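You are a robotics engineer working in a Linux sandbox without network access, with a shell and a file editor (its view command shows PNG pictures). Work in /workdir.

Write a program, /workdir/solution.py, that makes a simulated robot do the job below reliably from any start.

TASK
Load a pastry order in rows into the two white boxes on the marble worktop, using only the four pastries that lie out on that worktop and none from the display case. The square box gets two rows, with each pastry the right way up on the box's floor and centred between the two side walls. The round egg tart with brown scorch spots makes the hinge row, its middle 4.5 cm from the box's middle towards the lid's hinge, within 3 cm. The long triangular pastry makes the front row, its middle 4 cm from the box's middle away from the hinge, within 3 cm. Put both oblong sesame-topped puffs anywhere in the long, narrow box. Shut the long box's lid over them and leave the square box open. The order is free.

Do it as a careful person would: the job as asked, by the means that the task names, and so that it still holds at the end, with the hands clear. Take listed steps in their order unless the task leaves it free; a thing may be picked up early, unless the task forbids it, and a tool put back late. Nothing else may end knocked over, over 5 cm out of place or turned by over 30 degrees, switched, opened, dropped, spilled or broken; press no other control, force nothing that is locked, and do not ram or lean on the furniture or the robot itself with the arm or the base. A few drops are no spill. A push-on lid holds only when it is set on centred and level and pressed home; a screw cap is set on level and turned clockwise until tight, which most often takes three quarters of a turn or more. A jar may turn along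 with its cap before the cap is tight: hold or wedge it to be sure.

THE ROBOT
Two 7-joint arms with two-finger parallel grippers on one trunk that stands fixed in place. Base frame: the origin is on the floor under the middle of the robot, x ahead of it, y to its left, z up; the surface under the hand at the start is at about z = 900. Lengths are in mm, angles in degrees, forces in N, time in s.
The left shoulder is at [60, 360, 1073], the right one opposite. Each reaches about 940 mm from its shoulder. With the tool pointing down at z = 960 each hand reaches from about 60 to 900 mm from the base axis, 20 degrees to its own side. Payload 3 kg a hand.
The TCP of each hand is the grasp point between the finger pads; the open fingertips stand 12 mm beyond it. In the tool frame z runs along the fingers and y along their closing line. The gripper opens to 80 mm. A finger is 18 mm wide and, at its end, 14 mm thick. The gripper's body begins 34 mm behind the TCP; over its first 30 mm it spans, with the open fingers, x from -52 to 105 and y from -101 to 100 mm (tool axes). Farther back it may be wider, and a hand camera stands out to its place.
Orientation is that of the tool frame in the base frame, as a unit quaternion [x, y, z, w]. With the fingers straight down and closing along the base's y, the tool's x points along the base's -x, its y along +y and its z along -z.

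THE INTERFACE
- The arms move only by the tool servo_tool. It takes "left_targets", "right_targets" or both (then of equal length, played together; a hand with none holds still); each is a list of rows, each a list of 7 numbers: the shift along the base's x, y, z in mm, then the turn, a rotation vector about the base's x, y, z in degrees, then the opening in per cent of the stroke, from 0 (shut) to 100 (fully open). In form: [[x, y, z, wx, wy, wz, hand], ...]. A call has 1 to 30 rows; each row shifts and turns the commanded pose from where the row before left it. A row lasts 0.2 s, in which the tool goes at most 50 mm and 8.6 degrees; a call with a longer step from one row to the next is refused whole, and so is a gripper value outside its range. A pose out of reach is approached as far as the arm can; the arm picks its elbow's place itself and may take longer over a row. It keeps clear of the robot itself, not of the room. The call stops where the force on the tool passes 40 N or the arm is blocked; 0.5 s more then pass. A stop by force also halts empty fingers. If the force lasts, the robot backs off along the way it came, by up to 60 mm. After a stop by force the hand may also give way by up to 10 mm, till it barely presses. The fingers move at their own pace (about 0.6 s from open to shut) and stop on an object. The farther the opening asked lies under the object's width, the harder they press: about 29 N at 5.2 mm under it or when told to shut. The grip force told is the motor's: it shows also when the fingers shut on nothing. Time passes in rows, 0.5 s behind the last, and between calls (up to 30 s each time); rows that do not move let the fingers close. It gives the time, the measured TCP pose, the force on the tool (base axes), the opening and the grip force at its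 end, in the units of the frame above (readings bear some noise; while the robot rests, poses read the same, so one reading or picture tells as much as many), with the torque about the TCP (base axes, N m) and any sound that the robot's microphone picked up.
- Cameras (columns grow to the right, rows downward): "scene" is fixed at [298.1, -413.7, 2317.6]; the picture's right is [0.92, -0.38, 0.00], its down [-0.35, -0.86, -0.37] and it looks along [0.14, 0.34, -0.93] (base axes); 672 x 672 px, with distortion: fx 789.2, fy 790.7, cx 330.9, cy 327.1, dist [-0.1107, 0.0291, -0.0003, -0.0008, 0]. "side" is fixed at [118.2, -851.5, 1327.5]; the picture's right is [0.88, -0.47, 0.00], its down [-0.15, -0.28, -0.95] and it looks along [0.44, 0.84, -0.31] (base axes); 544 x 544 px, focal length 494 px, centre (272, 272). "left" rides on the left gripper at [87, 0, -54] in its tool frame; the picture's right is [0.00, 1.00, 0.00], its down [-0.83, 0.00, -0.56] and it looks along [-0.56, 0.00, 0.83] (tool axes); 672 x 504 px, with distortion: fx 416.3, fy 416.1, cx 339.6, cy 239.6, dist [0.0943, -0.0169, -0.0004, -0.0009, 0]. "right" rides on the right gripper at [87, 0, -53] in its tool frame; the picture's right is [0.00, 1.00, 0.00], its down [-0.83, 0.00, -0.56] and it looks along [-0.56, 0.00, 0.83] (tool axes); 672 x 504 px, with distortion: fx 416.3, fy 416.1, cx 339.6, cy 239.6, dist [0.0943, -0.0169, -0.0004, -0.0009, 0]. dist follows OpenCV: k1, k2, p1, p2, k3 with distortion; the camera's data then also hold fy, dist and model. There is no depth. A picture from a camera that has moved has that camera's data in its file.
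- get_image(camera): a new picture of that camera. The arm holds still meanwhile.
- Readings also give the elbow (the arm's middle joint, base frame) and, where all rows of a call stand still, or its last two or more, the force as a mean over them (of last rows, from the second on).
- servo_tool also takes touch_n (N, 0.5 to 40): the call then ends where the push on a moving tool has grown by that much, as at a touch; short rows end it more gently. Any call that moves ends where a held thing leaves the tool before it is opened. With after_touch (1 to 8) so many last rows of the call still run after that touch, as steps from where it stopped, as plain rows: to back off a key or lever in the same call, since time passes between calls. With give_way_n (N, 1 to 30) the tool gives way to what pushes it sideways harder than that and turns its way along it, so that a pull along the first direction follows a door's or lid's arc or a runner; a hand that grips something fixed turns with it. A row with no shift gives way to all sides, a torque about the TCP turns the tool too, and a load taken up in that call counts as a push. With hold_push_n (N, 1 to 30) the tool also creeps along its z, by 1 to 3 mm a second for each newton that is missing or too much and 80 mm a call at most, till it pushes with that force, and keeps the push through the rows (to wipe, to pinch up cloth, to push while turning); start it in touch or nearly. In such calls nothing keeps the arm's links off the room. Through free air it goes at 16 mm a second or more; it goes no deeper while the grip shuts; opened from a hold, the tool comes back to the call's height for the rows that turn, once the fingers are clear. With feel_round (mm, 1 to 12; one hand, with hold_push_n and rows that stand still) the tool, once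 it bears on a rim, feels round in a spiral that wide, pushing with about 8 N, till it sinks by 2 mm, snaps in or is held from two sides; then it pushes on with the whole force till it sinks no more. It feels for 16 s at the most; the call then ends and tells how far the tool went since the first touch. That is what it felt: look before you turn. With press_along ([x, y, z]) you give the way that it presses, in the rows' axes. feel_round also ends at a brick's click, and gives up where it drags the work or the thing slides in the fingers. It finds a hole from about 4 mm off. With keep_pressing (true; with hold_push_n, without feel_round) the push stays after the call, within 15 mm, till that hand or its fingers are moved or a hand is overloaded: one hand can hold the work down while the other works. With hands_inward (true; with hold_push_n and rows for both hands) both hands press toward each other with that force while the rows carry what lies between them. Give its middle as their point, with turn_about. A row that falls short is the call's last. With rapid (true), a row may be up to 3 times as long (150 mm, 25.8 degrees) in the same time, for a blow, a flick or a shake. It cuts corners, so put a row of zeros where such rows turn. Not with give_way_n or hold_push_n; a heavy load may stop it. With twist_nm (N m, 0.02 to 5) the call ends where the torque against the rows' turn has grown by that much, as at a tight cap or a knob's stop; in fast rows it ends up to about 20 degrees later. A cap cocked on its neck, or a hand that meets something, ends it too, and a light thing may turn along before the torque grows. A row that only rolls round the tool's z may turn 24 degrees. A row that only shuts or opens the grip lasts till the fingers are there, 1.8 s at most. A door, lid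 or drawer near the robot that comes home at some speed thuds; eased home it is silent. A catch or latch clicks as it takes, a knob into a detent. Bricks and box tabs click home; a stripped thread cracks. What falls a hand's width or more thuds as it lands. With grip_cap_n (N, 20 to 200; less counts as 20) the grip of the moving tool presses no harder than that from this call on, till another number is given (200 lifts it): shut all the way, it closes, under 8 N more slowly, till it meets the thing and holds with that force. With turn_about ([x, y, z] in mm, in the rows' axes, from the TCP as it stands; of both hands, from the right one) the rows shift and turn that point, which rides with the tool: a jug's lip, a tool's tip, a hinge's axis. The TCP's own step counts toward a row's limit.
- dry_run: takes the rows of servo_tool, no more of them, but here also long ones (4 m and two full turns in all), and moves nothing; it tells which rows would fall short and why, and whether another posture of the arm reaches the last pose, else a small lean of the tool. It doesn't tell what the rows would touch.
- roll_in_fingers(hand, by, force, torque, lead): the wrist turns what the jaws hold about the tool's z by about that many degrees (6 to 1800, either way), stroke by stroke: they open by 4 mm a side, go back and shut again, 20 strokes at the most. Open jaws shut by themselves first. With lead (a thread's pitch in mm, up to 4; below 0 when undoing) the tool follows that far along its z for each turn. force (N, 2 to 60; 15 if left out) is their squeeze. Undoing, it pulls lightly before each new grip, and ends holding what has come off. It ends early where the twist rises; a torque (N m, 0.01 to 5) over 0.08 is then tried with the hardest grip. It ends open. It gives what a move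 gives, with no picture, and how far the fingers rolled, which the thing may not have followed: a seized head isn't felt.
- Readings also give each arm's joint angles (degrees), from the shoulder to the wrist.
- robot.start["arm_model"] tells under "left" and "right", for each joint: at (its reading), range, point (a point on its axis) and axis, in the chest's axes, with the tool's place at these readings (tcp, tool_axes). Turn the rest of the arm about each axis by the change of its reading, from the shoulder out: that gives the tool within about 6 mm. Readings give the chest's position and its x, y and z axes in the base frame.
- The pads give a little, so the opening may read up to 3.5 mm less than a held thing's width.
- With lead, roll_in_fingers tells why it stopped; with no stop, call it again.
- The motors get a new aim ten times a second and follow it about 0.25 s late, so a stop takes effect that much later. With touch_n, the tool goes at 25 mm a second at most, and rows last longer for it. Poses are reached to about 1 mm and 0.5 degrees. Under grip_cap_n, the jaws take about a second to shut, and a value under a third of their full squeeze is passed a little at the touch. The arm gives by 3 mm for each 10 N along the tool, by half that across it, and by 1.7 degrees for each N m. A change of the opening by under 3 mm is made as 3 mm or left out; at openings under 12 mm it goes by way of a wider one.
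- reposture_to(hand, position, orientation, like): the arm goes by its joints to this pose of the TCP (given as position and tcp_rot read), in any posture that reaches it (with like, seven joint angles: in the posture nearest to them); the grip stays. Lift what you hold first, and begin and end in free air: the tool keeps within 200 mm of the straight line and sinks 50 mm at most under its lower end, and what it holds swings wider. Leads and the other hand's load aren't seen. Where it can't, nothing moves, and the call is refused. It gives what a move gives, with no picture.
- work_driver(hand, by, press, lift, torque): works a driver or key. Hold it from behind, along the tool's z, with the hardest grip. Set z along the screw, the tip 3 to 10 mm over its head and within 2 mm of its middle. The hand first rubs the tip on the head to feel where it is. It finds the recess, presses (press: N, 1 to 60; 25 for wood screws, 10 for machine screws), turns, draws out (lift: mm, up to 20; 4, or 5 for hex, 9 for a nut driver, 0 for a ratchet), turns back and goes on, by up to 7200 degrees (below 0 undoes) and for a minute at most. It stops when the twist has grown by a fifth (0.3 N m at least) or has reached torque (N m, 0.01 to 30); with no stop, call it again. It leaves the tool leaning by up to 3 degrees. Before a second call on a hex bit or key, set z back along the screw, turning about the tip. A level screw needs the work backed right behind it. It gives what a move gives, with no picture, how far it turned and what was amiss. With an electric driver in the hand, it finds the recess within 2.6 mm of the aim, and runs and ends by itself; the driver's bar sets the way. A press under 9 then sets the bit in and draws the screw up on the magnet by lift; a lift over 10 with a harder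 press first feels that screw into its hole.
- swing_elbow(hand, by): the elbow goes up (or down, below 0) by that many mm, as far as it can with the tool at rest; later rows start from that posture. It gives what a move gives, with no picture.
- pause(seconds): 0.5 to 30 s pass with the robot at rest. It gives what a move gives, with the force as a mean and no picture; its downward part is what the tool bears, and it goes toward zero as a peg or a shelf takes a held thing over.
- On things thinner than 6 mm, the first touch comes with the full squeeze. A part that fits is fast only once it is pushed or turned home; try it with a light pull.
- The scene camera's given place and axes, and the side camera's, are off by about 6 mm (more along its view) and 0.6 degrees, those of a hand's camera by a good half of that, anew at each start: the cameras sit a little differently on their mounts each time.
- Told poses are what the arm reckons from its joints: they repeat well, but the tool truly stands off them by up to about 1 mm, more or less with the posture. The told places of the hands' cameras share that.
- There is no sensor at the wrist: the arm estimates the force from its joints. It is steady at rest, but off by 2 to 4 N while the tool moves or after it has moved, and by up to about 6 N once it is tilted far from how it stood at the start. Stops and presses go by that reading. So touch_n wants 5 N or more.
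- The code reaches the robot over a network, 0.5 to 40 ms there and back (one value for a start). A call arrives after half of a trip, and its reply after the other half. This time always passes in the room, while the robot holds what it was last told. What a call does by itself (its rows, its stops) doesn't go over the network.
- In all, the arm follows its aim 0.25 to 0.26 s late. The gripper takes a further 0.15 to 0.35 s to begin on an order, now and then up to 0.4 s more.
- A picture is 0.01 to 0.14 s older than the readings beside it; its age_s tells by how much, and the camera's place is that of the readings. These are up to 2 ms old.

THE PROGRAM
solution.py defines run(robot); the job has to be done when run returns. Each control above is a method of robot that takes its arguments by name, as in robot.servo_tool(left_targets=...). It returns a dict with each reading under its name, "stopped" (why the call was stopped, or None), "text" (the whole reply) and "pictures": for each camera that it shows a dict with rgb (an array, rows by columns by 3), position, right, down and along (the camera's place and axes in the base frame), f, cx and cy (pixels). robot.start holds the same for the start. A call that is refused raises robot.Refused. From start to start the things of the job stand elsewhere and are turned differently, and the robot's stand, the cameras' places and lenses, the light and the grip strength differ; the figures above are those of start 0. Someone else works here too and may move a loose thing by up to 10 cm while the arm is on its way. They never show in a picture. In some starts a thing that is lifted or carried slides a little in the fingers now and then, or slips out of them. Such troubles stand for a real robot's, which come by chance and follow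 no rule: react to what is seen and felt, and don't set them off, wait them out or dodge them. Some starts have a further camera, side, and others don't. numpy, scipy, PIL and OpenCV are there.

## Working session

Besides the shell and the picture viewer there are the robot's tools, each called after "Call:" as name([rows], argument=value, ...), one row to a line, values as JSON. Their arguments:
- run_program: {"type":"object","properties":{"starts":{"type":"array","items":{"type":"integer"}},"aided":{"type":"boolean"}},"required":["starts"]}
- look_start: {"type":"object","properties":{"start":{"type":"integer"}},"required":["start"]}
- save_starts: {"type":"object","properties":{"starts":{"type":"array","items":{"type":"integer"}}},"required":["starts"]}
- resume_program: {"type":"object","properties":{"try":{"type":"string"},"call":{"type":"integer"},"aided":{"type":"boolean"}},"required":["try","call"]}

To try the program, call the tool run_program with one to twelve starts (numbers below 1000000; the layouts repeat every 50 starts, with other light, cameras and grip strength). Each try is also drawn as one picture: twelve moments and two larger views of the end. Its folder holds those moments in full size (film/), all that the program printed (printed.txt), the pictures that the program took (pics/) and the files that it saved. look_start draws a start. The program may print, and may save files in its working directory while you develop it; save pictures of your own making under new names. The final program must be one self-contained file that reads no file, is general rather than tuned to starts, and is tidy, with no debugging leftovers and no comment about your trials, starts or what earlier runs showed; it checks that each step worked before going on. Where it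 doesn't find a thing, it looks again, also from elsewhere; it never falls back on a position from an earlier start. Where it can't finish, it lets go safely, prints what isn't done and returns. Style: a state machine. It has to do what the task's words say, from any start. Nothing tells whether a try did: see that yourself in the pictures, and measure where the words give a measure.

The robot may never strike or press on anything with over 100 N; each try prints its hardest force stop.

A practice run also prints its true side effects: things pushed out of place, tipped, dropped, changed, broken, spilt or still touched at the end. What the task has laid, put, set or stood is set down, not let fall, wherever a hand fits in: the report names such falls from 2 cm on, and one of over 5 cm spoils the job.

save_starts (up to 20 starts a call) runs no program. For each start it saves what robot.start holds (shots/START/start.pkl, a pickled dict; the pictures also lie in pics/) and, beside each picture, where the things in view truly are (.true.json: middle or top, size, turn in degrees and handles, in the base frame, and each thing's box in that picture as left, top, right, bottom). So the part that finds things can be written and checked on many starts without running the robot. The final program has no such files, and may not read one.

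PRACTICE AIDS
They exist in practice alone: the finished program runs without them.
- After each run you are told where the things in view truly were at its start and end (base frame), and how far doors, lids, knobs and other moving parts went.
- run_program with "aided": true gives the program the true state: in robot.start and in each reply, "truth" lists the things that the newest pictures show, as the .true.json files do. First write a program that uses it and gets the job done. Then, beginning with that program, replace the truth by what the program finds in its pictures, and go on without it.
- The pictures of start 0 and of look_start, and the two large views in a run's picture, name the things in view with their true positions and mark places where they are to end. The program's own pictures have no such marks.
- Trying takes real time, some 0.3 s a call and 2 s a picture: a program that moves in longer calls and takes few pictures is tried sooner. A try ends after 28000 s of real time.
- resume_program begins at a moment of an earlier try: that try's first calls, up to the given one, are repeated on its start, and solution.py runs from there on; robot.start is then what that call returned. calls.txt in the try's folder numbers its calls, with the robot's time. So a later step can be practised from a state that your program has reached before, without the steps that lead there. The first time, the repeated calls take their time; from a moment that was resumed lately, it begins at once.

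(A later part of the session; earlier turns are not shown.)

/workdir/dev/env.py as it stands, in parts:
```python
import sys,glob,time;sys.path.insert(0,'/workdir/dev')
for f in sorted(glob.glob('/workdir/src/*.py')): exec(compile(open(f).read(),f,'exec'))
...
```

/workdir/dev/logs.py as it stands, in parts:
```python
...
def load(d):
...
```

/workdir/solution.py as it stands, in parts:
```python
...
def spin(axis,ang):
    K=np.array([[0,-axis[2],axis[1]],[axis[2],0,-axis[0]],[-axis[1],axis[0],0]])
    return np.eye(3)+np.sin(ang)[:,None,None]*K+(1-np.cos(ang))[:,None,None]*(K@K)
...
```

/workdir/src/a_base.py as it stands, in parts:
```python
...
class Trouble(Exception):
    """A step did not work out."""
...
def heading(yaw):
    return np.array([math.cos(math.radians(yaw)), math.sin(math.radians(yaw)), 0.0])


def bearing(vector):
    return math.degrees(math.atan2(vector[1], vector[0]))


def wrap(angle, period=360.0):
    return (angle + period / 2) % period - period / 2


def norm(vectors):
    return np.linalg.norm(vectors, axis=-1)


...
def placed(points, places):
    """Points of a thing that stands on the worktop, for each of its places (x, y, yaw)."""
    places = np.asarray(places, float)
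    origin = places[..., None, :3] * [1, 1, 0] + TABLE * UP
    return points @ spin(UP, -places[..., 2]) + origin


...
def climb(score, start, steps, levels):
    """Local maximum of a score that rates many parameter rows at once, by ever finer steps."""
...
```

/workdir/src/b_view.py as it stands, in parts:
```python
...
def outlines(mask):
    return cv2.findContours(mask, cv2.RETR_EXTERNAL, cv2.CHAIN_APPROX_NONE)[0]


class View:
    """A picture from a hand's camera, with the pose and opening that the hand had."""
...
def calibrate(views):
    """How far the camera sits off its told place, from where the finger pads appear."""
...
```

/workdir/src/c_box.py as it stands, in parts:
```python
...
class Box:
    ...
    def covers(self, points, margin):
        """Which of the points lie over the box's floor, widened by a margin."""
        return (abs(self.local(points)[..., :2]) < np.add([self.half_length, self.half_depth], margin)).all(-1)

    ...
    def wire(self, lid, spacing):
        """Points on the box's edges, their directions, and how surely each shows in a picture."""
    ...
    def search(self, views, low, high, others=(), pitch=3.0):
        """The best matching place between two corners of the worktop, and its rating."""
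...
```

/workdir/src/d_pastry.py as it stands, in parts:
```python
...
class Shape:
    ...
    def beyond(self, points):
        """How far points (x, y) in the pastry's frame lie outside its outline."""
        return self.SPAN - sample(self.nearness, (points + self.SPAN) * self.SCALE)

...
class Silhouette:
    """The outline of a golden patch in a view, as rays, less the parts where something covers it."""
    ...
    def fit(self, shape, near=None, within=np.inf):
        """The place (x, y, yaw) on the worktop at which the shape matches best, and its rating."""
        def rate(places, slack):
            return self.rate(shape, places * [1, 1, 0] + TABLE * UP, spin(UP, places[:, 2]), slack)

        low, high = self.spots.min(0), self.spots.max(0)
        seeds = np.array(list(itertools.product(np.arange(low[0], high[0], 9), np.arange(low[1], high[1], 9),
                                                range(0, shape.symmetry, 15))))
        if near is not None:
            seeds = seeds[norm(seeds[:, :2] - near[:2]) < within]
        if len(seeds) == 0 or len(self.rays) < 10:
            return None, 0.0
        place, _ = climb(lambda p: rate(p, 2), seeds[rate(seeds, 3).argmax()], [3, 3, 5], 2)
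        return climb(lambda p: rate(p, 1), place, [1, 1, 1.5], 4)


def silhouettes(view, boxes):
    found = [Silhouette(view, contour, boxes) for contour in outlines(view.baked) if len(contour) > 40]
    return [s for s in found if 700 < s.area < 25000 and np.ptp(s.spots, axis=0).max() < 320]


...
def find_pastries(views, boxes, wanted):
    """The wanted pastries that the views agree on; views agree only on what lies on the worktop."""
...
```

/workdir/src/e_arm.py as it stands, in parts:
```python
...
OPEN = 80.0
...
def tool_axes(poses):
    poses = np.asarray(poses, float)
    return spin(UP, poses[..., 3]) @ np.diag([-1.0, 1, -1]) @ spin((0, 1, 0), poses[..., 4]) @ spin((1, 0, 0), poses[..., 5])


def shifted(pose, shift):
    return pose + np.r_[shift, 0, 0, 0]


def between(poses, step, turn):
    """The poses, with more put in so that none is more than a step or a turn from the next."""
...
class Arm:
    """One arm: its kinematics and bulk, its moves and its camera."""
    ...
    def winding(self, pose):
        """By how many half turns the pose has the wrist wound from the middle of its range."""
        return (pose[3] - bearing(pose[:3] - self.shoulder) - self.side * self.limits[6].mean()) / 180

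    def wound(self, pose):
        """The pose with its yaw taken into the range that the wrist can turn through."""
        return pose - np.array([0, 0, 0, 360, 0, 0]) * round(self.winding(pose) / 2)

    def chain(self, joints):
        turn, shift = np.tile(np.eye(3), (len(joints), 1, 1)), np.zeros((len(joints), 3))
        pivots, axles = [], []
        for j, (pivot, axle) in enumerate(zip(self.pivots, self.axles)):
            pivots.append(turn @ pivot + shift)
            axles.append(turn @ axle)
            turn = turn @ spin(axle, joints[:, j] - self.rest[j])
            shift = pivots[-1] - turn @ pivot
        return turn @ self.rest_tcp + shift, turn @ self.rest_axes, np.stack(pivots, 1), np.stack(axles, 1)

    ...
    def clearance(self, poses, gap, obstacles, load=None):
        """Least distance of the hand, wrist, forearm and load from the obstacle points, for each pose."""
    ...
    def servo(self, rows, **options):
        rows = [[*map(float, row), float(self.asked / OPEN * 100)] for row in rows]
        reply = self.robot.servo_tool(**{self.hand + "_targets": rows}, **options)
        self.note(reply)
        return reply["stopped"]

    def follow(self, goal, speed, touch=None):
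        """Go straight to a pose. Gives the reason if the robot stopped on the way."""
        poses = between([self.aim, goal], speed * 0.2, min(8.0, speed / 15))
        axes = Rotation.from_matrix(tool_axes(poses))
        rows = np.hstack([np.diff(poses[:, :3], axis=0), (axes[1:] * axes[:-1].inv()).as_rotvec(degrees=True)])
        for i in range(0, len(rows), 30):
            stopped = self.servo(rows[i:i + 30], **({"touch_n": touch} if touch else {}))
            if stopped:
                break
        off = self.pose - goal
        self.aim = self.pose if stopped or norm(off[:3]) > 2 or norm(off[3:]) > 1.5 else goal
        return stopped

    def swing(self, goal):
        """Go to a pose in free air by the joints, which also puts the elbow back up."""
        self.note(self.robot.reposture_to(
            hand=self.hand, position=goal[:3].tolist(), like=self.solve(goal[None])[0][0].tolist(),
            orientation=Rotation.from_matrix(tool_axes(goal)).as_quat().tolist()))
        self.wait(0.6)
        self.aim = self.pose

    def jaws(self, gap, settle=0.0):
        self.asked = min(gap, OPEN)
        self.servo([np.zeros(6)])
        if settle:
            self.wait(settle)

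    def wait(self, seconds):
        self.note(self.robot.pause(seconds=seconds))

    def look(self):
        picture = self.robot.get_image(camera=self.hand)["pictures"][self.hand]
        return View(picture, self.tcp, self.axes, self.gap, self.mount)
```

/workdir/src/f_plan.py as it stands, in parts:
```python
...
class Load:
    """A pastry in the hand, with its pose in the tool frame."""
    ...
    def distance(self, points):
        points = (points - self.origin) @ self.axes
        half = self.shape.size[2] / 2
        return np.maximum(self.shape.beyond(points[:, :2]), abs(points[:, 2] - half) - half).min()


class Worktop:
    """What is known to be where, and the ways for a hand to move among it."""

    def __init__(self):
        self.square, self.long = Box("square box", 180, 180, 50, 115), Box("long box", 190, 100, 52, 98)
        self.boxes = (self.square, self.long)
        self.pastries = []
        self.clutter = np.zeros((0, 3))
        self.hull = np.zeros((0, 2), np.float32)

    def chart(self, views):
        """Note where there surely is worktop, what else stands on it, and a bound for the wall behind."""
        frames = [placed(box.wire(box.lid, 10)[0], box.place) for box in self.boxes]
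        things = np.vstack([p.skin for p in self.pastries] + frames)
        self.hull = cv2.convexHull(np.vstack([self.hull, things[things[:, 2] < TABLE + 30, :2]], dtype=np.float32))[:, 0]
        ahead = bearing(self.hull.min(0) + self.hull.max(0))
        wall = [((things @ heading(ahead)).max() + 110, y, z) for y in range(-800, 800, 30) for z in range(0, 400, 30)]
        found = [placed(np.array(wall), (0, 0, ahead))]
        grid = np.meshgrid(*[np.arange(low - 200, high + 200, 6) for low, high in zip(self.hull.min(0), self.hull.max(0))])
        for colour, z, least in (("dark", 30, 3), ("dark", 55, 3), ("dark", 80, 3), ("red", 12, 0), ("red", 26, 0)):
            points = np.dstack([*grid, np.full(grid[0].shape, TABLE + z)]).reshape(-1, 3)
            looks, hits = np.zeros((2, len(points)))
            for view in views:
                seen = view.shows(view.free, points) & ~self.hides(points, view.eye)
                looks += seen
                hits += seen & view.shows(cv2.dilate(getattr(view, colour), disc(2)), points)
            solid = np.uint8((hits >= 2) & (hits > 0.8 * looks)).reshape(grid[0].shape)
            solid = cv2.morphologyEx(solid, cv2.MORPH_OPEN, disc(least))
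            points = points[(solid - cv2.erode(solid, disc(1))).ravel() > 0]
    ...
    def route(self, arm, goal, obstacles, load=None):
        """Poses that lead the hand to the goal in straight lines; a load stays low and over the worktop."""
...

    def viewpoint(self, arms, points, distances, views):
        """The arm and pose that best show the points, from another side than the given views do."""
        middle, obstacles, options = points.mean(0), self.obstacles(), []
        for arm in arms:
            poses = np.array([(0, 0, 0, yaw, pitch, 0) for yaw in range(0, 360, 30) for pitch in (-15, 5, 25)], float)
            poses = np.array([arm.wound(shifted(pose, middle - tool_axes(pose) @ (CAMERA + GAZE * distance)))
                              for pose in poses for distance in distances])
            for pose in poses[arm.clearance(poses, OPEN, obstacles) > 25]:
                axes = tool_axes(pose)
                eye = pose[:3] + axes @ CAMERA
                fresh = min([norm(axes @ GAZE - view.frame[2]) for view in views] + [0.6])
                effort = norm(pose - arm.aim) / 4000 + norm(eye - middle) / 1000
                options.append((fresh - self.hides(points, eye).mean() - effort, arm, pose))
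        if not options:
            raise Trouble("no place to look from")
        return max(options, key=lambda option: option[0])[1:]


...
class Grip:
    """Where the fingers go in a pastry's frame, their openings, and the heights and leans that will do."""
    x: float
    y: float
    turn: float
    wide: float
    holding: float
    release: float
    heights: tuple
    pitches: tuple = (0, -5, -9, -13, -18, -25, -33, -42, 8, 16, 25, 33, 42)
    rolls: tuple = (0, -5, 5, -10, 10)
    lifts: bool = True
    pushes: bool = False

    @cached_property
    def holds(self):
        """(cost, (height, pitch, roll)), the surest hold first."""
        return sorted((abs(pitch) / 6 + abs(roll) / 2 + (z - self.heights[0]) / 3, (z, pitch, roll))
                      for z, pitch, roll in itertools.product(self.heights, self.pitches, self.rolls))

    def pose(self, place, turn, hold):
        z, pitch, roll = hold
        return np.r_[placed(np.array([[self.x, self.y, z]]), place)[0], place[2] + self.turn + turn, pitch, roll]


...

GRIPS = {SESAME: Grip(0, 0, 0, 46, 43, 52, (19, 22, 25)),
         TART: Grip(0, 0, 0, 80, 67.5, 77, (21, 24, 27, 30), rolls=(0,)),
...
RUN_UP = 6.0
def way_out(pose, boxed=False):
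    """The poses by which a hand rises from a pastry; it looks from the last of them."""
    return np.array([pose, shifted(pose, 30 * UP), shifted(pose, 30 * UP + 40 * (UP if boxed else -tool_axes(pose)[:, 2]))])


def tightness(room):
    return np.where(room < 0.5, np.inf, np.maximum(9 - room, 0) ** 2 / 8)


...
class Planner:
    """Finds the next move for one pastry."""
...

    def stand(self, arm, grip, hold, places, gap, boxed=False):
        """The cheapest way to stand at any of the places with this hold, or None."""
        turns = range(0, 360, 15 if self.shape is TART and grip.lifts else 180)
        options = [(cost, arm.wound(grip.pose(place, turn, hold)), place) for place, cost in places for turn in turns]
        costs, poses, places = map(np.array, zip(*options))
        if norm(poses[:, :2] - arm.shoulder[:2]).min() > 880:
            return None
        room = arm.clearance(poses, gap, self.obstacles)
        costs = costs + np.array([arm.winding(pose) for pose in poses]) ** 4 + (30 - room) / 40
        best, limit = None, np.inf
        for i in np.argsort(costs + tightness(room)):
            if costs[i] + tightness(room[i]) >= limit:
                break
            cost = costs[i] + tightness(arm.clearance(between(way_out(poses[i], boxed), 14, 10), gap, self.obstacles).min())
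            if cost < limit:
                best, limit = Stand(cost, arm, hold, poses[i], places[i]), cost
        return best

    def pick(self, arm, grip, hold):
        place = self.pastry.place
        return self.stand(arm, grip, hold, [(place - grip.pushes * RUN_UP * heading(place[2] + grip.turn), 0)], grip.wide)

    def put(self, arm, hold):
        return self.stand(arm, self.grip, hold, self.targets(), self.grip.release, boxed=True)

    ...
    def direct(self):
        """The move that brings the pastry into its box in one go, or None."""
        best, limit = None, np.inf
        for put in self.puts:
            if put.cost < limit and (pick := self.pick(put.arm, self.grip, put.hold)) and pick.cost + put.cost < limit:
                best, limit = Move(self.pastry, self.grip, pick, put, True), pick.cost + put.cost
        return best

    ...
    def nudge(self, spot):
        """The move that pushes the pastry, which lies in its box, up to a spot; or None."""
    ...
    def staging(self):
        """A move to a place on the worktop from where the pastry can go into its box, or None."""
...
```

```bash
cd /workdir && cat > src/g_job.py <<'E'
def plan_shutting(top, arms):
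    """An arm and the poses in which its fingertips sweep the long box's lid down from behind."""
    box, options = top.long, []
    sweep = [(box.lid, 16, 45), (box.lid, 16, 0)] + [(angle, 1.5, 0) for angle in np.linspace(box.lid, 0, 11)]
    tips = np.array([box.hinge + np.array([0, -LID_LEVER, off]) @ spin((1, 0, 0), angle) + [0, 8, 10 + rise]
                     for angle, off, rise in sweep])
    obstacles = top.obstacles(box)
    for arm, along, turn, lean in itertools.product(arms, (0, -25, 25, -55, 55), (90, -90), (0, -15, 15, 30)):
        first = arm.wound(np.r_[box.at(along, 0), box.place[2] + turn, lean * turn / 90, 0])
        poses = np.array([np.r_[tip, first[3:]] for tip in placed(tips + [along, 0, 0], box.place)])
        room = arm.clearance(poses, LID_GAP, obstacles)
        cost = tightness(room[:-2].min() - 4) + tightness(room.min() + 8) + abs(along) / 20 + abs(lean) / 10
        options.append((cost + arm.winding(first) ** 2 + norm(first[:3] - arm.shoulder) / 500, arm, poses))
    cost, arm, poses = min(options, key=lambda option: option[0])
    if cost == np.inf:
        raise Trouble("no room for a hand behind the long box's lid")
    return arm, poses


# ---------------------------------------------------------------- the job

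ORDER = (SESAME, SESAME, TRIANGLE, TART)
ROWS = {TART: 45.0, TRIANGLE: -42.0}
LID_LEVER, LID_GAP = 88.0, 34.0
FAST, CARRYING, GENTLE = 200.0, 90.0, 35.0
TOUCH = 7.0


class State(Enum):
    SURVEY = auto()
    MEASURE = auto()
    CHOOSE = auto()
    APPROACH = auto()
    GRIP = auto()
    SLIDE = auto()
    CARRY = auto()
    SET_DOWN = auto()
    RELEASE = auto()
    LOCATE = auto()
    SHUT = auto()
    CHECK = auto()
    RECOVER = auto()
    END = auto()


class Job:
    """The state machine. Each state is a method that does one step, checks it and names the next state."""

    def __init__(self, robot):
        self.robot, self.top = robot, Worktop()
        self.arms = [Arm(robot, hand) for hand in HANDS]
        self.views, self.box_views = [], {}
        self.move = self.load = None
        self.visits = Counter()

    def run(self):
        state = State.SURVEY
        while state is not State.END:
            self.visits[state] += 1
            if self.visits[state] > {State.SURVEY: 3, State.RECOVER: 4, State.SHUT: 3, State.CHECK: 3}.get(state, 16):
                break
            try:
                state = getattr(self, state.name.lower())()
            except (Trouble, self.robot.Refused) as trouble:
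                print(f"{state.name}: {trouble}")
                state = State.RECOVER

    # ------------------------------------------------------------ helpers

    def park(self, arm):
        if norm(arm.aim - arm.lookout(45)) > 20:
            if self.top.pastries:
                self.travel(arm, arm.lookout(45), alone=False)
            arm.swing(arm.lookout(45))

    def travel(self, arm, goal, alone=True):
        for other in self.arms:
            if alone and other is not arm:
                self.park(other)
        obstacles = self.top.obstacles(self.load and self.move.pastry)
        for pose in self.top.route(arm, goal, obstacles, self.load):
            arm.go(pose, CARRYING if self.load else FAST)

    def inspect(self, points, distances, views, lowest=TABLE):
        arm, pose = self.top.viewpoint(self.arms, points, distances, views, lowest)
        self.travel(arm, pose)
        arm.jaws(OPEN)
        return arm.look()

    def sight(self, pastry, view, within):
        """Update the pastry's place from a view. Tells whether it was there to be seen."""
        others = [p.place for p in self.top.pastries if p is not pastry]
        fits = [s.fit(pastry.shape, pastry.place, within) for s in silhouettes(view, self.top.boxes)]
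        fits = [(place, rating) for place, rating in fits
                if rating > 0.35 and all(math.dist(place[:2], other[:2]) > 30 for other in others)]
        if fits:
            place, _ = max(fits, key=lambda fit: fit[1])
            turn = 0 if pastry.shape is TART else wrap(place[2] - pastry.place[2], pastry.shape.symmetry)
            pastry.place = np.r_[place[:2], pastry.place[2] + turn]
        return bool(fits)

    def measure_box(self, box, distances, lowest=TABLE):
        views, others = [], [b for b in self.top.boxes if b is not box]
        for _ in range(3):
            views.append(self.inspect(placed(box.wire(0, 15)[0], box.place), distances, views, lowest))
        box.place, rating = box.fit(views, box.place, others)
        self.box_views[box] = views
        return rating

    def box_for(self, pastry):
        return self.top.long if pastry.shape is SESAME else self.top.square

    def inside(self, pastry):
        return self.box_for(pastry).covers(np.r_[pastry.place[:2], TABLE], -15)

    def packed(self, pastry):
        if pastry.shape is SESAME:
            return self.inside(pastry)
        return math.dist(pastry.place[:2], self.top.square.at(0, ROWS[pastry.shape])[:2]) < (18 if pastry.shape is TART else 11)

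    # ------------------------------------------------------------ states

    def survey(self):
        self.views = []
        for arm in self.arms:
            self.park(arm)
            arm.jaws(OPEN)
        for arm in self.arms:
            views = [arm.look_from(arm.lookout(angle)) for angle in (-35, -5, 25, 55, 80)]
            arm.swing(arm.lookout(45))
            if self.visits[State.SURVEY] == 1:
                arm.mount[:] = calibrate(views[:3])[0]
            self.views += views
        found = find_pastries(self.views, (), ORDER)
        if not found:
            raise Trouble("no pastry in sight")
        places = np.array([p.place[:2] for p in found])
        for arm in self.arms:
            poses = [arm.lookout(angle, from_behind=True) for angle in (-35, -10, 15, 40, 65)]
            self.views += [arm.look_from(pose) for pose in poses if norm(places - pose[:2]).min() < 300]
            arm.swing(arm.lookout(45))
        for i, box in enumerate(self.top.boxes):
            box.place, _ = box.search(self.views, places.min(0) - 250, places.max(0) + 350, self.top.boxes[:i])
        self.top.pastries = find_pastries(self.views, self.top.boxes, ORDER)
        self.top.chart(self.views)
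        return State.MEASURE

    def measure(self):
        for box in self.top.boxes:
            rating = self.measure_box(box, (300, 380), lowest=TABLE + 250)
            self.views += self.box_views[box]
        self.top.pastries = find_pastries(self.views, self.top.boxes, ORDER)
        self.top.chart(self.views)
        if len(self.top.pastries) < len(ORDER):
            raise Trouble("not all pastries are in sight")
        return State.CHOOSE

    def choose(self):
        left = sorted((p for p in self.top.pastries if not self.packed(p)), key=lambda p: ORDER.index(p.shape))
        if self.top.long.lid > 0 and not any(p.shape is SESAME for p in left):
            return State.SHUT
        if not left:
            return State.CHECK
        planners = [Planner(self.top, self.arms, p) for p in left if p.shape is left[0].shape]
        if left[0].shape is TRIANGLE and self.inside(left[0]):
            self.move = planners[0].nudge(self.top.square.at(0, ROWS[TRIANGLE]))
        else:
            moves = [move for planner in planners if (move := planner.direct())]
            self.move = min(moves, key=lambda m: m.pick.cost + m.put.cost, default=None)
            self.move = self.move or next(filter(None, (planner.staging() for planner in planners)), None)
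        if not self.move:
            raise Trouble(f"no way to take the {left[0].shape.name}")
        return State.APPROACH

    def approach(self):
        """Come down over the pastry in stages, each time looking whether it is where the hand is going."""
        move, arm, stage = self.move, self.move.pick.arm, 2
        planner = Planner(self.top, self.arms, move.pastry)
        self.travel(arm, way_out(move.pick.pose)[stage])
        arm.jaws(move.grip.holding if move.grip.wedges else move.grip.wide, 1.0)
        for _ in range(8):
            before = move.pick.pose
            if not self.sight(move.pastry, arm.look(), 110 if stage == 2 else 20):
                arm.go(way_out(before)[2], CARRYING)
                return State.LOCATE
            move.pick = planner.pick(arm, move.grip, move.pick.hold, near=before)
            if not move.pick or norm(move.pick.pose - before) > (25 if stage == 2 else 8):
                arm.go(way_out(before)[2], CARRYING)
                return State.CHOOSE
            stage -= norm(move.pick.pose - before) < 3 * stage
            arm.go(way_out(move.pick.pose)[max(stage, 1)], CARRYING)
            if stage == 0:
                return State.GRIP
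        raise Trouble(f"the {move.pastry.shape.name} does not stay in one place")

    def grip(self):
        move, arm = self.move, self.move.pick.arm
        if move.grip.wedges:
            arm.asked += 1.4
        if arm.follow(move.pick.pose, GENTLE, TOUCH) and arm.tcp[2] > move.pick.pose[2] + 3:
            arm.go(way_out(move.pick.pose)[1], CARRYING)
            return State.LOCATE
        if not move.grip.wedges and not move.grip.pushes:
            arm.jaws(move.grip.holding, 2.0)
        if not move.grip.lifts:
            return State.SLIDE
        self.load = Load(move.pastry.shape, move.pastry.place, arm.pose)
        self.load.track(arm.look())
        return State.CARRY

    def slide(self):
        move = self.move
        move.pick.arm.follow(move.put.pose, GENTLE, TOUCH)
        move.pastry.place = move.put.place
        if move.grip.pushes:
            move.pick.arm.go(shifted(move.pick.arm.aim, -RUN_UP * heading(move.put.place[2] + move.grip.turn)), GENTLE)
        return State.RELEASE

    def carry(self):
        move, arm = self.move, self.move.pick.arm
        for pose in way_out(move.pick.pose)[1:]:
            arm.go(pose, GENTLE * 1.5)
            if not self.load.track(arm.look()):
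                self.load = None
                return State.LOCATE
        self.travel(arm, way_out(move.put.pose, move.boxed)[2])
        return State.SET_DOWN

    def set_down(self):
        move, arm = self.move, self.move.pick.arm
        view = arm.look()
        if not self.load.track(view):
            self.load = None
            return State.LOCATE
        pose = self.load.pose_for(move.put.place, move.put.pose)
        arm.go(np.r_[pose[:2], arm.aim[2], pose[3:]], GENTLE)
        if arm.follow(pose, GENTLE, TOUCH) and arm.tcp[2] > pose[2] + 5:
            raise Trouble(f"the {move.pastry.shape.name} does not go down")
        move.pastry.place = move.put.place
        return State.RELEASE

    def release(self):
        move, arm = self.move, self.move.pick.arm
        arm.jaws(move.grip.release, 1.0)
        self.load = None
        for pose in way_out(arm.aim, move.boxed)[1:]:
            arm.go(pose, CARRYING)
        return State.CHOOSE if self.sight(move.pastry, arm.look(), 30) else State.LOCATE

    def locate(self):
        pastry, views = self.move.pastry, []
        for distances in ((200, 260), (300, 380), (300, 380)):
            views.append(self.inspect(pastry.skin, distances, views))
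            if self.sight(pastry, views[-1], 130):
                return State.CHOOSE
        return State.SURVEY

    def shut(self):
        box = self.top.long
        self.measure_box(box, (220, 280))
        arm, poses = plan_shutting(self.top, self.arms)
        self.travel(arm, poses[0])
        arm.jaws(LID_GAP, 1.0)
        for pose in poses[1:]:
            if arm.follow(pose, GENTLE, TOUCH):
                break
        arm.go(shifted(arm.aim, 50 * UP), CARRYING)
        box.lid = 0
        self.measure_box(box, (220, 280))
        return State.CHOOSE

    def check(self):
        self.measure_box(self.top.square, (260, 320))
        for arm in self.arms:
            self.park(arm)
        return State.END

    def recover(self):
        return State.END


def run(robot):
    Job(robot).run()
E
cat > /tmp/p.py <<'E'
import sys;sys.path.insert(0,'/workdir/dev');from sub import sub
sub('src/f_plan.py','''        return np.maximum(self.shape.beyond(points[:, :2]), abs(points[:, 2] - half) - half).min()
''','''        return np.maximum(self.shape.beyond(points[:, :2]), abs(points[:, 2] - half) - half).min()

    def track(self, view):
        """Follow the pastry's slide and tilt between the fingers. Tells whether it still is there."""
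        shapes = [Silhouette(view, contour, (), view.tcp[2]) for contour in outlines(view.baked) if len(contour) > 300]

        def moved(changes):
            turns = spin((0, 1, 0), changes[:, 3]) @ spin(UP, changes[:, 4])
            return changes[:, :3] + turns @ self.origin, turns @ self.axes

        def rate(changes, slack):
            origins, axes = moved(changes)
            match = sum(s.rate(self.shape, view.tcp + origins @ view.axes.T, view.axes @ axes, slack) for s in shapes)
            return match - abs(changes) @ [0.002, 0.002, 0.01, 0.004, 0.002]

        change, _ = climb(lambda c: rate(c, 3), np.zeros(5), [4, 2, 3, 6, 4], 2)
        change, self.rating = climb(lambda c: rate(c, 1), change, [1, 1, 1, 2, 1], 3)
        if self.rating > 0.25:
            (self.origin,), (self.axes,) = moved(change[None])
        return self.rating > 0.25

    def pose_for(self, place, like):
        """The hand's pose, leaning like the given one, that sets the pastry down at a place."""
        pose = like.copy()
        if self.shape is not TART:
            pose[3] += wrap(place[2] - bearing(tool_axes(pose) @ self.axes[:, 0]), 180)
        middle = self.shape.size[2] / 2 * UP
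        pose[:3] = np.r_[place[:2], TABLE + 1] + middle - tool_axes(pose) @ (self.origin + self.axes @ middle)
        pose[2] = np.clip(pose[2], like[2] + 0.5, like[2] + 12)
        return pose
''')
sub('src/f_plan.py','distances, views):','distances, views, lowest):')
sub('src/f_plan.py','poses[arm.clearance(poses, OPEN, obstacles) > 25]','poses[(arm.clearance(poses, OPEN, obstacles) > 25) & (poses[:, 2] > lowest)]')
sub('src/f_plan.py','''    pushes: bool = False
''','''    pushes: bool = False
    wedges: bool = False
''')
sub('src/f_plan.py','(19, 22, 25)),','(19, 22, 25), wedges=True),')
sub('src/f_plan.py','''gap, boxed=False):
        """The cheapest''','''gap, boxed=False, near=None):
        """The cheapest''')
sub('src/f_plan.py','''        costs, poses, places = map''','''        if near is not None:
            options = [min(options, key=lambda option: norm(option[1] - near))]
        costs, poses, places = map''')
sub('src/f_plan.py','''    def pick(self, arm, grip, hold):
        place = self.pastry.place
        return self.stand(arm, grip, hold, [(place - grip.pushes * RUN_UP * heading(place[2] + grip.turn), 0)], grip.wide)''','''    def pick(self, arm, grip, hold, near=None):
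        place = self.pastry.place - grip.pushes * RUN_UP * heading(self.pastry.place[2] + grip.turn)
        return self.stand(arm, grip, hold, [(place, 0)], grip.wide, near=near)''')
sub('src/e_arm.py','''    def chain(self''','''    def lookout(self, angle, from_behind=False):
        """A pose high over the worktop, so many degrees outward from straight ahead of the shoulder."""
        radius, rise, turn, pitch = (640, 430, 180, 20) if from_behind else (410, 460, 0, 13)
        spot = self.shoulder + radius * heading(self.side * angle)
        return self.wound(np.r_[spot[:2], TABLE + rise, self.side * angle + turn, pitch, 0])

    def chain(self''')
sub('src/e_arm.py','''        """Go straight to a pose. Gives the reason if the robot stopped on the way."""
        poses = between([self.aim, goal], speed * 0.2, min(8.0, speed / 15))
        axes = Rotation.from_matrix(tool_axes(poses))
        rows = np.hstack([np.diff(poses[:, :3], axis=0), (axes[1:] * axes[:-1].inv()).as_rotvec(degrees=True)])
        for i in range(0, len(rows), 30):
            stopped = self.servo(rows[i:i + 30], **({"touch_n": touch} if touch else {}))
            if stopped:
                break
        off = self.pose - goal
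        self.aim = self.pose if stopped or norm(off[:3]) > 2 or norm(off[3:]) > 1.5 else goal
        return stopped
''','''        """Go straight to a pose. Gives the reason if a force stopped the hand on the way.

        The robot also stops when a light grip eases; only a look tells whether the load has gone.
        """
        for _ in range(8):
            poses = between([self.aim, goal], speed * 0.2, min(8.0, speed / 15))
            axes = Rotation.from_matrix(tool_axes(poses))
            rows = np.hstack([np.diff(poses[:, :3], axis=0), (axes[1:] * axes[:-1].inv()).as_rotvec(degrees=True)])
            calls = (self.servo(rows[i:i + 30], **({"touch_n": touch} if touch else {})) for i in range(0, len(rows), 30))
            stopped = next(filter(None, calls), None)
            off = self.pose - goal
            self.aim = self.pose if stopped or norm(off[:3]) > 2 or norm(off[3:]) > 1.5 else goal
            if "left the tool" not in (stopped or ""):
                break
        return stopped

    def go(self, goal, speed):
        stopped = self.follow(goal, speed)
        if not stopped and self.aim is not goal:
            stopped = self.follow(goal, speed / 2)
        if stopped or norm(self.pose - goal) > 6:
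            raise Trouble(f"the {self.hand} hand did not get there: {stopped or 'out of reach'}")
''')
sub('src/e_arm.py','''        return View(picture, self.tcp, self.axes, self.gap, self.mount)
''','''        return View(picture, self.tcp, self.axes, self.gap, self.mount)

    def look_from(self, pose):
        self.swing(pose)
        return self.look()
''')
sub('src/e_arm.py','''    def jaws(self, gap, settle=0.0):
        self.asked = min(gap, OPEN)
        self.servo([np.zeros(6)])
        if settle:
            self.wait(settle)''','''    def jaws(self, gap, settle=1.0):
        if gap != self.asked:
            self.asked = gap
            self.servo([np.zeros(6)])
            self.wait(settle)''')
E
python /tmp/p.py
cat > dev/wrap.py <<'E'


# ================= dev wrapper
import builtins as _b,pickle as _pk,time as _t,traceback as _tb,sys as _sys
np.set_printoptions(precision=1,suppress=True,linewidth=200)
_log=open('out.txt','w')
def print(*a,**k): _b.print(*a,**k,file=_log,flush=True)
_D=dict(state='',views=[],truth=None,job=None,t=0)
_N={SESAME:'sesame pork puff',TART:'portuguese egg tart',TRIANGLE:'curry puff','square box':'four-tart box','long box':'long puff box'}
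def _true(key,near):
    T=[t for t in (_D['truth'] or []) if t['name']==_N[key]]
    if not T: return None
    t=min(T,key=lambda t:math.dist(t.get('centre',t.get('top'))[:2],near[:2]))
    c=t.get('centre',t.get('top'));return np.array([c[0],c[1],t['yaw'],c[2],t.get('tilt',0)],float)
def _err(key,place):
    t=_true(key,place)
    if t is None: return '?'
    e=place-t[:3];e[2]=0 if key is TART else wrap(e[2],180 if key is SESAME else 360);return f'err {e} z {t[3]:.0f} tilt {t[4]:.0f}'
def _patch(cls,name):
    old=getattr(cls,name)
    def deco(f):
        setattr(cls,name,lambda self,*a,**k:f(old,self,*a,**k))
    return deco
@_patch(Arm,'look')
def _(old,self):
    r=self.robot.get_image(camera=self.hand);p=r['pictures'][self.hand];_D['truth']=r.get('truth')
    q={k:v for k,v in p.items() if k!='rgb'}
    _D['views'].append(dict(n=_D['n'],hand=self.hand,pic=q,tcp=self.tcp,axes=self.axes,gap=self.gap,mount=self.mount,truth=_D['truth'],tag=_D['state']))
    return View(p,self.tcp,self.axes,self.gap,self.mount)
@_patch(Arm,'note')
def _(old,self,reply):
    old(self,reply);self.reply=reply;_D['t']=reply['time_s']
    if reply.get('stopped'): print('    STOP',reply['stopped'][:60])
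    if 'ound:' in reply.get('text','') or 'thud' in reply.get('text',''): print('    SOUND',[l for l in reply['text'].split('\n') if 'ound' in l or 'thud' in l])
@_patch(Arm,'follow')
def _(old,self,goal,*a,**k):
    r=old(self,goal,*a,**k);e=self.pose-goal
    print(f"    >{_D['n']} {self.hand[0]} {np.round(goal).astype(int).tolist()} off {norm(e[:3]):.1f} {norm(e[3:]):.1f} q3 {self.reply[self.hand+'_joint angles'][2]:.0f} F {np.array(self.reply[self.hand+'_ft_force'])} gap {self.gap} sq {self.squeeze}")
    if EXTRA_LOOKS and _D['state'] in EXTRA_LOOKS and _D['truth'] is not None and a[0]<60:
        self.look();print('      truth',[(t['name'][:6],t.get('centre'),t.get('yaw',t.get('now')),t.get('tilt')) for t in _D['truth'] if 'centre' in t and math.dist(t['centre'][:2],self.tcp[:2])<110])
    return r
@_patch(Job,'sight')
def _(old,self,pastry,view,*a,**k):
    r=old(self,pastry,view,*a,**k)
    rt=max([s.rate(pastry.shape,np.r_[pastry.place[:2],TABLE][None],spin(UP,pastry.place[2])[None])[0] for s in silhouettes(view,self.top.boxes) if len(s.rays)]+[0])
    print(f"  sight #{_D['n']}",pastry.shape.name[:3],r,f'{rt:.2f}',pastry.place,_err(pastry.shape,pastry.place))
    t=_true(pastry.shape,pastry.place)
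    if USE_TRUTH and t is not None and math.dist(t[:2],pastry.place[:2])<40:
        pastry.place=np.r_[t[:2],pastry.place[2]+(0 if pastry.shape is TART else wrap(t[2]-pastry.place[2],pastry.shape.symmetry))];r=True
    return r
@_patch(Load,'track')
def _(old,self,view,*a,**k):
    r=old(self,view,*a,**k);c=view.tcp+view.axes@(self.origin+self.axes@(self.shape.size[2]/2*UP));A=view.axes@self.axes
    print(f"  track #{_D['n']}",r,f"{getattr(self,'rating',0):.2f} z {c[2]:.0f} tilt {np.degrees(np.arccos(min(1,A[2,2]))):.0f}",_err(self.shape,np.r_[c[:2],bearing(A[:,0])]))
    return r
@_patch(Job,'measure_box')
def _(old,self,box,*a,**k):
    b=box.place.copy();r=old(self,box,*a,**k)
    print(f"  box #{_D['n']}",box.name,np.round(r,2),box.place,'lid',box.lid,'changed',box.place-b,_err(box.name,box.place),[t['now'] for t in _D['truth'] or [] if t['name']==_N[box.name]+' lid']);return r
def _state(name):
    @_patch(Job,name)
    def _(old,self):
        _D['state']=name;t0=_t.process_time();print(name.upper(),f"call {_D['n']} t={_D['t']:.0f}")
        r=old(self)
        if name=='choose' and r is State.APPROACH:
            m=self.move;print('  move',m.pastry.shape.name,'boxed' if m.boxed else 'LIFT' if m.grip.lifts else 'PUSH' if m.grip.pushes else 'DRAG',m.pick.arm.hand,m.pick.hold,f'cost {m.pick.cost:.1f} {m.put.cost:.1f}',m.pastry.place,'->',m.put.place,f'cpu {_t.process_time()-t0:.0f}')
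        if name in('survey','measure'): print('  found',[(p.shape.name[:3],p.place.round().tolist()) for p in self.top.pastries],[b.place for b in self.top.boxes],len(self.top.clutter),[a.mount for a in self.arms],f'cpu {_t.process_time()-t0:.0f}')
        return r
for _s in State:
    if hasattr(Job,_s.name.lower()): _state(_s.name.lower())
class _Count:
    def __init__(s,r): s._r=r;s.start=r.start;s.Refused=r.Refused;_D['n']=0
    def __getattr__(s,n):
        def f(**k):
            _D['n']+=1
            try: return getattr(s._r,n)(**k)
            except s.Refused: _D['n']-=REFUSED_UNCOUNTED;raise
        return f
REFUSED_UNCOUNTED=0
_run=run
def run(robot):
    try: _run(_Count(robot))
    except Exception: print(_tb.format_exc());_b.print('EXCEPTION')
    finally:
        print('END calls',_D['n'],'t',_D['t'],'cpu',_t.process_time());_pk.dump(_D['views'],open('views.pkl','wb'))
E
cat > dev/mk <<'E'
#!/bin/sh
# usage: dev/mk ["python overrides"]  -> solution.py with dev wrapper ; dev/mk final -> clean
cd /workdir
if [ "$1" = final ]; then cat src/*.py > solution.py; else cat src/*.py dev/wrap.py > solution.py; printf 'USE_TRUTH=False\nEXTRA_LOOKS=()\n%s\n' "$1" >> solution.py; fi
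cd /tmp && python -c "exec(open('/workdir/solution.py').read())" && echo built
E
chmod +x dev/mk; dev/mk 'USE_TRUTH=True;EXTRA_LOOKS=("shut","set_down","slide")'
```

```text
built
```

Call:
run_program(starts=[11,22], aided=true)

```text
start 11: the program ran to its end; ended at 464 s after 271 calls; force stops 0; side effects: none; picture: runs/014_start11/film.png
truly, at the start (base frame, mm): portuguese egg tart middle [657.0, 243.0, 915.0], turned 12.0 degrees; four-tart box top [568.0, 18.0, 901.0], turned -97.0 degrees; curry puff middle [465.0, 323.0, 918.0], turned -97.0 degrees; sesame pork puff middle [410.0, -244.0, 919.0], turned 119.0 degrees; long puff box top [559.0, -384.0, 901.0], turned -97.0 degrees; sesame pork puff middle [352.0, -399.0, 919.0], turned 176.0 degrees; long puff box lid middle [616.0, -391.0, 1008.0], turned to 98.0 degrees (shut 0.0, open 115.0); four-tart box lid middle [698.0, 2.0, 1038.0], turned to 115.0 degrees (shut 0.0, open 115.0); four-tart box middle [568.0, 18.0, 925.0], turned -97.0 degrees; long puff box middle [559.0, -384.0, 926.0], turned -97.0 degrees; tongs middle [487.0, -603.0, 915.0], turned -7.0 degrees
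truly, at the end (base frame, mm): portuguese egg tart middle [657.0, 243.0, 915.0], turned 12.0 degrees; four-tart box top [568.0, 18.0, 901.0], turned -97.0 degrees; curry puff middle [465.0, 323.0, 918.0], turned -97.0 degrees; sesame pork puff middle [403.0, -301.0, 919.0], turned 121.0 degrees; long puff box top [559.0, -384.0, 901.0], turned -97.0 degrees; sesame pork puff middle [352.0, -399.0, 919.0], turned 176.0 degrees; long puff box lid middle [616.0, -391.0, 1008.0], turned to 98.0 degrees (shut 0.0, open 115.0); long puff box middle [559.0, -384.0, 926.0], turned -97.0 degrees; tongs middle [487.0, -603.0, 915.0], turned -7.0 degrees; four-tart box middle [568.0, 18.0, 925.0], turned -97.0 degrees; four-tart box lid middle [698.0, 2.0, 1038.0], turned to 115.0 degrees (shut 0.0, open 115.0)
truly, parts that move: long puff box lid turns from 0 (shut) to 115 (open) degrees: 98 at the start, 98 to 98 on the way, 98 at the end; four-tart box lid turns from 0 (shut) to 115 (open) degrees: 115 at the start, 115 to 115 on the way, 115 at the end

start 22: the program ran to its end; ended at 478 s after 283 calls; force stops 0; side effects: none; picture: runs/014_start22/film.png
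truly, at the start (base frame, mm): portuguese egg tart middle [618.0, 450.0, 915.0], turned 24.0 degrees; four-tart box top [560.0, 87.0, 901.0], turned 13.0 degrees; curry puff middle [417.0, 488.0, 918.0], turned -86.0 degrees; sesame pork puff middle [508.0, -115.0, 919.0], turned 29.0 degrees; long puff box top [620.0, -288.0, 901.0], turned -86.0 degrees; sesame pork puff middle [471.0, -216.0, 919.0], turned 12.0 degrees; long puff box lid middle [677.0, -283.0, 1008.0], turned to 98.0 degrees (shut 0.0, open 115.0); four-tart box lid middle [530.0, 215.0, 1038.0], turned to 115.0 degrees (shut 0.0, open 115.0); long puff box middle [620.0, -288.0, 926.0], turned -86.0 degrees; four-tart box middle [560.0, 87.0, 925.0], turned 13.0 degrees; tongs middle [591.0, -516.0, 915.0], turned 4.0 degrees
truly, at the end (base frame, mm): portuguese egg tart middle [618.0, 450.0, 915.0], turned 24.0 degrees; four-tart box top [560.0, 87.0, 901.0], turned 13.0 degrees; curry puff middle [417.0, 488.0, 918.0], turned -86.0 degrees; sesame pork puff middle [524.0, -139.0, 919.0], turned 37.0 degrees; long puff box top [620.0, -288.0, 901.0], turned -86.0 degrees; sesame pork puff middle [471.0, -216.0, 919.0], turned 12.0 degrees; long puff box lid middle [677.0, -283.0, 1008.0], turned to 98.0 degrees (shut 0.0, open 115.0); long puff box middle [620.0, -288.0, 926.0], turned -86.0 degrees; four-tart box middle [560.0, 87.0, 925.0], turned 13.0 degrees; four-tart box lid middle [530.0, 215.0, 1038.0], turned to 115.0 degrees (shut 0.0, open 115.0); tongs middle [591.0, -516.0, 915.0], turned 4.0 degrees
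truly, parts that move: long puff box lid turns from 0 (shut) to 115 (open) degrees: 98 at the start, 98 to 98 on the way, 98 at the end; four-tart box lid turns from 0 (shut) to 115 (open) degrees: 115 at the start, 115 to 115 on the way, 115 at the end
```

```bash
cd /workdir; head -75 runs/014_start11/out.txt | cut -c1-230; tail -1 runs/014_start11/out.txt; ls runs/014_start11/pics | wc -l;  ls runs/014_start11/pics | tail -3
```

```text
SURVEY call 0 t=0
  found [('egg', [655.0, 246.0, 0.0]), ('ses', [412.0, -242.0, 117.0]), ('tri', [464.0, 326.0, 263.0]), ('ses', [351.0, -397.0, -3.0])] [array([569.7,  18.7, 262.5]), array([ 559.3, -384.2,  262.9])] 1346 [array([ 0.4,  4.7, -3.7]
MEASURE call 57 t=86
    >58 l [503, 109, 1203, -60, 5, 0] off 1.6 0.3 q3 32 F [-0.9 -1.   0.3] gap 80.2 sq 0.1
    >60 l [555, 17, 1222, 90, 25, 0] off 1.4 0.7 q3 29 F [0.4 0.  0.4] gap 80.2 sq 0.1
    >62 l [391, -74, 1152, 30, -15, 0] off 1.4 0.3 q3 43 F [-0.8 -1.4  2.9] gap 80.2 sq 0.1
  box #63 square box 0.54 [568.9  19.3 262.4] lid 115 changed [-0.8  0.6 -0.1] err [ 0.9  1.3 -0.6] z 901 tilt 0 [115.0]
    >64 l [350, 650, 1360, 45, 13, 0] off 1.4 0.2 q3 -34 F [ 0.2 -1.  -1.2] gap 80.2 sq 0.0
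    >67 r [498, -472, 1204, 60, 5, 0] off 1.1 0.3 q3 6 F [ 0.1 -0.3  0. ] gap 80.2 sq 0.0
    >69 r [549, -379, 1222, -90, 25, 0] off 1.8 0.2 q3 12 F [ 1.7  0.3 -2.2] gap 80.2 sq 0.0
    >71 r [454, -219, 1152, -60, -15, 0] off 1.5 0.4 q3 36 F [-0.1  0.9 -0.2] gap 80.2 sq 0.0
  box #72 long box 0.44 [ 561.1 -383.4  262.2] lid 98 changed [ 1.8  0.7 -0.7] err [ 2.1  0.6 -0.8] z 901 tilt 0 [98.0]
  found [('egg', [655.0, 246.0, 0.0]), ('ses', [409.0, -243.0, 121.0]), ('ses', [351.0, -397.0, -3.0]), ('tri', [464.0, 326.0, 263.0])] [array([568.9,  19.3, 262.4]), array([ 561.1, -383.4,  262.2])] 1408 [array([ 0.4,  4.7, -3.7]
CHOOSE call 72 t=131
  move sesame puff boxed right (22, -13, 5) cost 0.7 9.4 [ 408.6 -242.8  121.4] -> [ 556.1 -420.1  352.2] cpu 9
APPROACH call 72 t=131
    >73 r [410, -252, 991, 121, -13, 5] off 2.3 0.2 q3 -24 F [ 1.4  1.7 -0.7] gap 80.2 sq 0.0
    >74 r [410, -252, 991, 121, -13, 5] off 0.8 0.2 q3 -24 F [ 1.1  0.6 -1.2] gap 80.2 sq 0.0
  sight #77 ses True 0.58 [ 391.5 -309.3  119.8] err [ 0.5 -1.3  1.8] z 919 tilt 0
    >78 r [410, -252, 991, 121, -13, 5] off 0.9 0.5 q3 -24 F [ 1.8  0.2 -0.8] gap 42.9 sq 0.1
CHOOSE call 78 t=158
  move sesame puff boxed right (22, -13, 5) cost 0.7 9.4 [ 391. -308.  118.] -> [ 556.1 -420.1  352.2] cpu 9
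APPROACH call 78 t=158
    >79 r [392, -318, 991, 118, -13, 5] off 0.3 0.3 q3 -27 F [0.6 2.4 0. ] gap 42.9 sq 0.1
  sight #80 ses True 0.85 [ 391.6 -311.1  118.9] err [ 0.6 -3.1  0.9] z 919 tilt 0
    >81 r [391, -308, 952, 118, -13, 5] off 0.3 0.1 q3 -29 F [ 0.8  1.4 -0.2] gap 42.9 sq 0.0
  sight #82 ses True 0.80 [ 390.6 -309.2  118.7] err [-0.4 -1.2  0.7] z 919 tilt 0
    >83 r [391, -308, 952, 118, -13, 5] off 0.4 0.2 q3 -29 F [ 0.8  1.3 -0.1] gap 42.9 sq 0.1
GRIP call 83 t=169
    STOP stopped in row 4 (right hand): the force on the tool changed
    >84 r [391, -308, 922, 118, -13, 5] off 18.0 0.2 q3 -30 F [ 1.3  1.2 -0.9] gap 42.9 sq 0.9
    >85 r [391, -308, 952, 118, -13, 5] off 0.9 0.2 q3 -29 F [ 0.8  0.3 -2.2] gap 42.9 sq 0.1
LOCATE call 85 t=171
    >86 r [399, -321, 1035, 120, 5, 0] off 0.9 0.3 q3 -13 F [-0.3  0.9 -2.1] gap 42.9 sq 0.1
  sight #89 ses True 0.90 [ 391.9 -308.4  118.9] err [-0.1 -0.4 -0.1] z 919 tilt 0
CHOOSE call 89 t=176
  move sesame puff boxed right (22, -13, 5) cost 0.7 9.4 [ 392. -308.  119.] -> [ 556.1 -420.1  352.2] cpu 8
APPROACH call 89 t=176
    >90 r [393, -318, 991, 119, -13, 5] off 0.8 0.1 q3 -27 F [ 1.3  0.4 -0.5] gap 80.2 sq 0.0
  sight #93 ses True 0.85 [ 392.5 -310.3  119.1] err [ 0.5 -2.3  0.1] z 919 tilt 0
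    >94 r [392, -308, 952, 119, -13, 5] off 1.2 0.1 q3 -29 F [ 1.3  0.3 -0.3] gap 42.9 sq 0.0
  sight #95 ses True 0.88 [ 392.2 -308.8  118.9] err [ 0.2 -0.8 -0.1] z 919 tilt 0
    >96 r [392, -308, 952, 119, -13, 5] off 1.0 0.1 q3 -29 F [ 1.4  0.4 -0.8] gap 42.9 sq 0.0
GRIP call 96 t=189
    STOP stopped in row 4 (right hand): the force on the tool changed
    >97 r [392, -308, 922, 119, -13, 5] off 18.1 0.1 q3 -30 F [ 1.1  0.9 -0.8] gap 42.9 sq 0.7
    >98 r [392, -308, 952, 119, -13, 5] off 1.0 0.1 q3 -29 F [ 1.3  0.3 -2.8] gap 42.9 sq 0.1
LOCATE call 98 t=192
    >99 r [400, -321, 1035, 120, 5, 0] off 0.5 0.1 q3 -13 F [ 0.6  1.2 -1. ] gap 42.9 sq 0.1
  sight #102 ses True 0.91 [ 392.6 -307.6  119.2] err [-0.4 -0.6  0.2] z 919 tilt 0
CHOOSE call 102 t=196
  move sesame puff boxed right (22, -13, 5) cost 0.7 9.4 [ 393. -307.  119.] -> [ 556.1 -420.1  352.2] cpu 8
APPROACH call 102 t=196
    >103 r [394, -317, 991, 119, -13, 5] off 1.2 0.2 q3 -28 F [1.3 0.7 0.6] gap 80.2 sq 0.0
  sight #106 ses True 0.85 [ 393.4 -309.9  119.4] err [ 0.4 -2.9  0.4] z 919 tilt 0
    >107 r [393, -307, 952, 119, -13, 5] off 1.0 0.2 q3 -29 F [0.8 0.  0.9] gap 42.9 sq 0.1
  sight #108 ses True 0.86 [ 392.8 -308.   119.2] err [-0.2 -1.   0.2] z 919 tilt 0
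    >109 r [393, -307, 952, 119, -13, 5] off 0.8 0.2 q3 -29 F [0.6 0.1 0.5] gap 42.9 sq 0.1
GRIP call 109 t=210
    STOP stopped in row 4 (right hand): the force on the tool changed
    >110 r [393, -307, 922, 119, -13, 5] off 17.3 0.2 q3 -30 F [ 0.9  1.2 -0.9] gap 43.3 sq 0.0
    >111 r [393, -307, 952, 119, -13, 5] off 0.7 0.2 q3 -29 F [ 0.7  1.1 -2.2] gap 42.9 sq 0.1
LOCATE call 111 t=212
    >112 r [401, -320, 1035, 120, 5, 0] off 1.6 0.1 q3 -13 F [-0.4  0.9 -0.2] gap 42.9 sq 0.2
  sight #115 ses True 0.91 [ 393.6 -307.   119.2] err [-0.4  0.   0.2] z 919 tilt 0
CHOOSE call 115 t=216
  move sesame puff boxed right (22, -13, 5) cost 0.7 9.4 [ 394. -307.  119.] -> [ 556.1 -420.1  352.2] cpu 8
APPROACH call 115 t=216
    >116 r [395, -317, 991, 119, -13, 5] off 0.6 0.2 q3 -28 F [0.  0.1 0. ] gap 80.2 sq 0.0
  sight #119 ses True 0.84 [ 394.4 -309.4  119.8] err [ 0.4 -2.4  0.8] z 919 tilt 0
    >120 r [394, -307, 952, 119, -13, 5] off 0.7 0.3 q3 -29 F [ 0.6  0.7 -0.1] gap 42.9 sq 0.0
  sight #121 ses True 0.88 [ 394.  -307.8  119.4] err [ 0.  -0.8  0.4] z 919 tilt 0
    >122 r [394, -307, 952, 119, -13, 5] off 0.6 0.2 q3 -29 F [ 0.5  0.8 -0.4] gap 42.9 sq 0.1
GRIP call 122 t=231
    STOP stopped in row 4 (right hand): the force on the tool changed
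END calls 271 t 463.5 cpu 165.992159987
142
296_right.png
304_right.json
304_right.png
```

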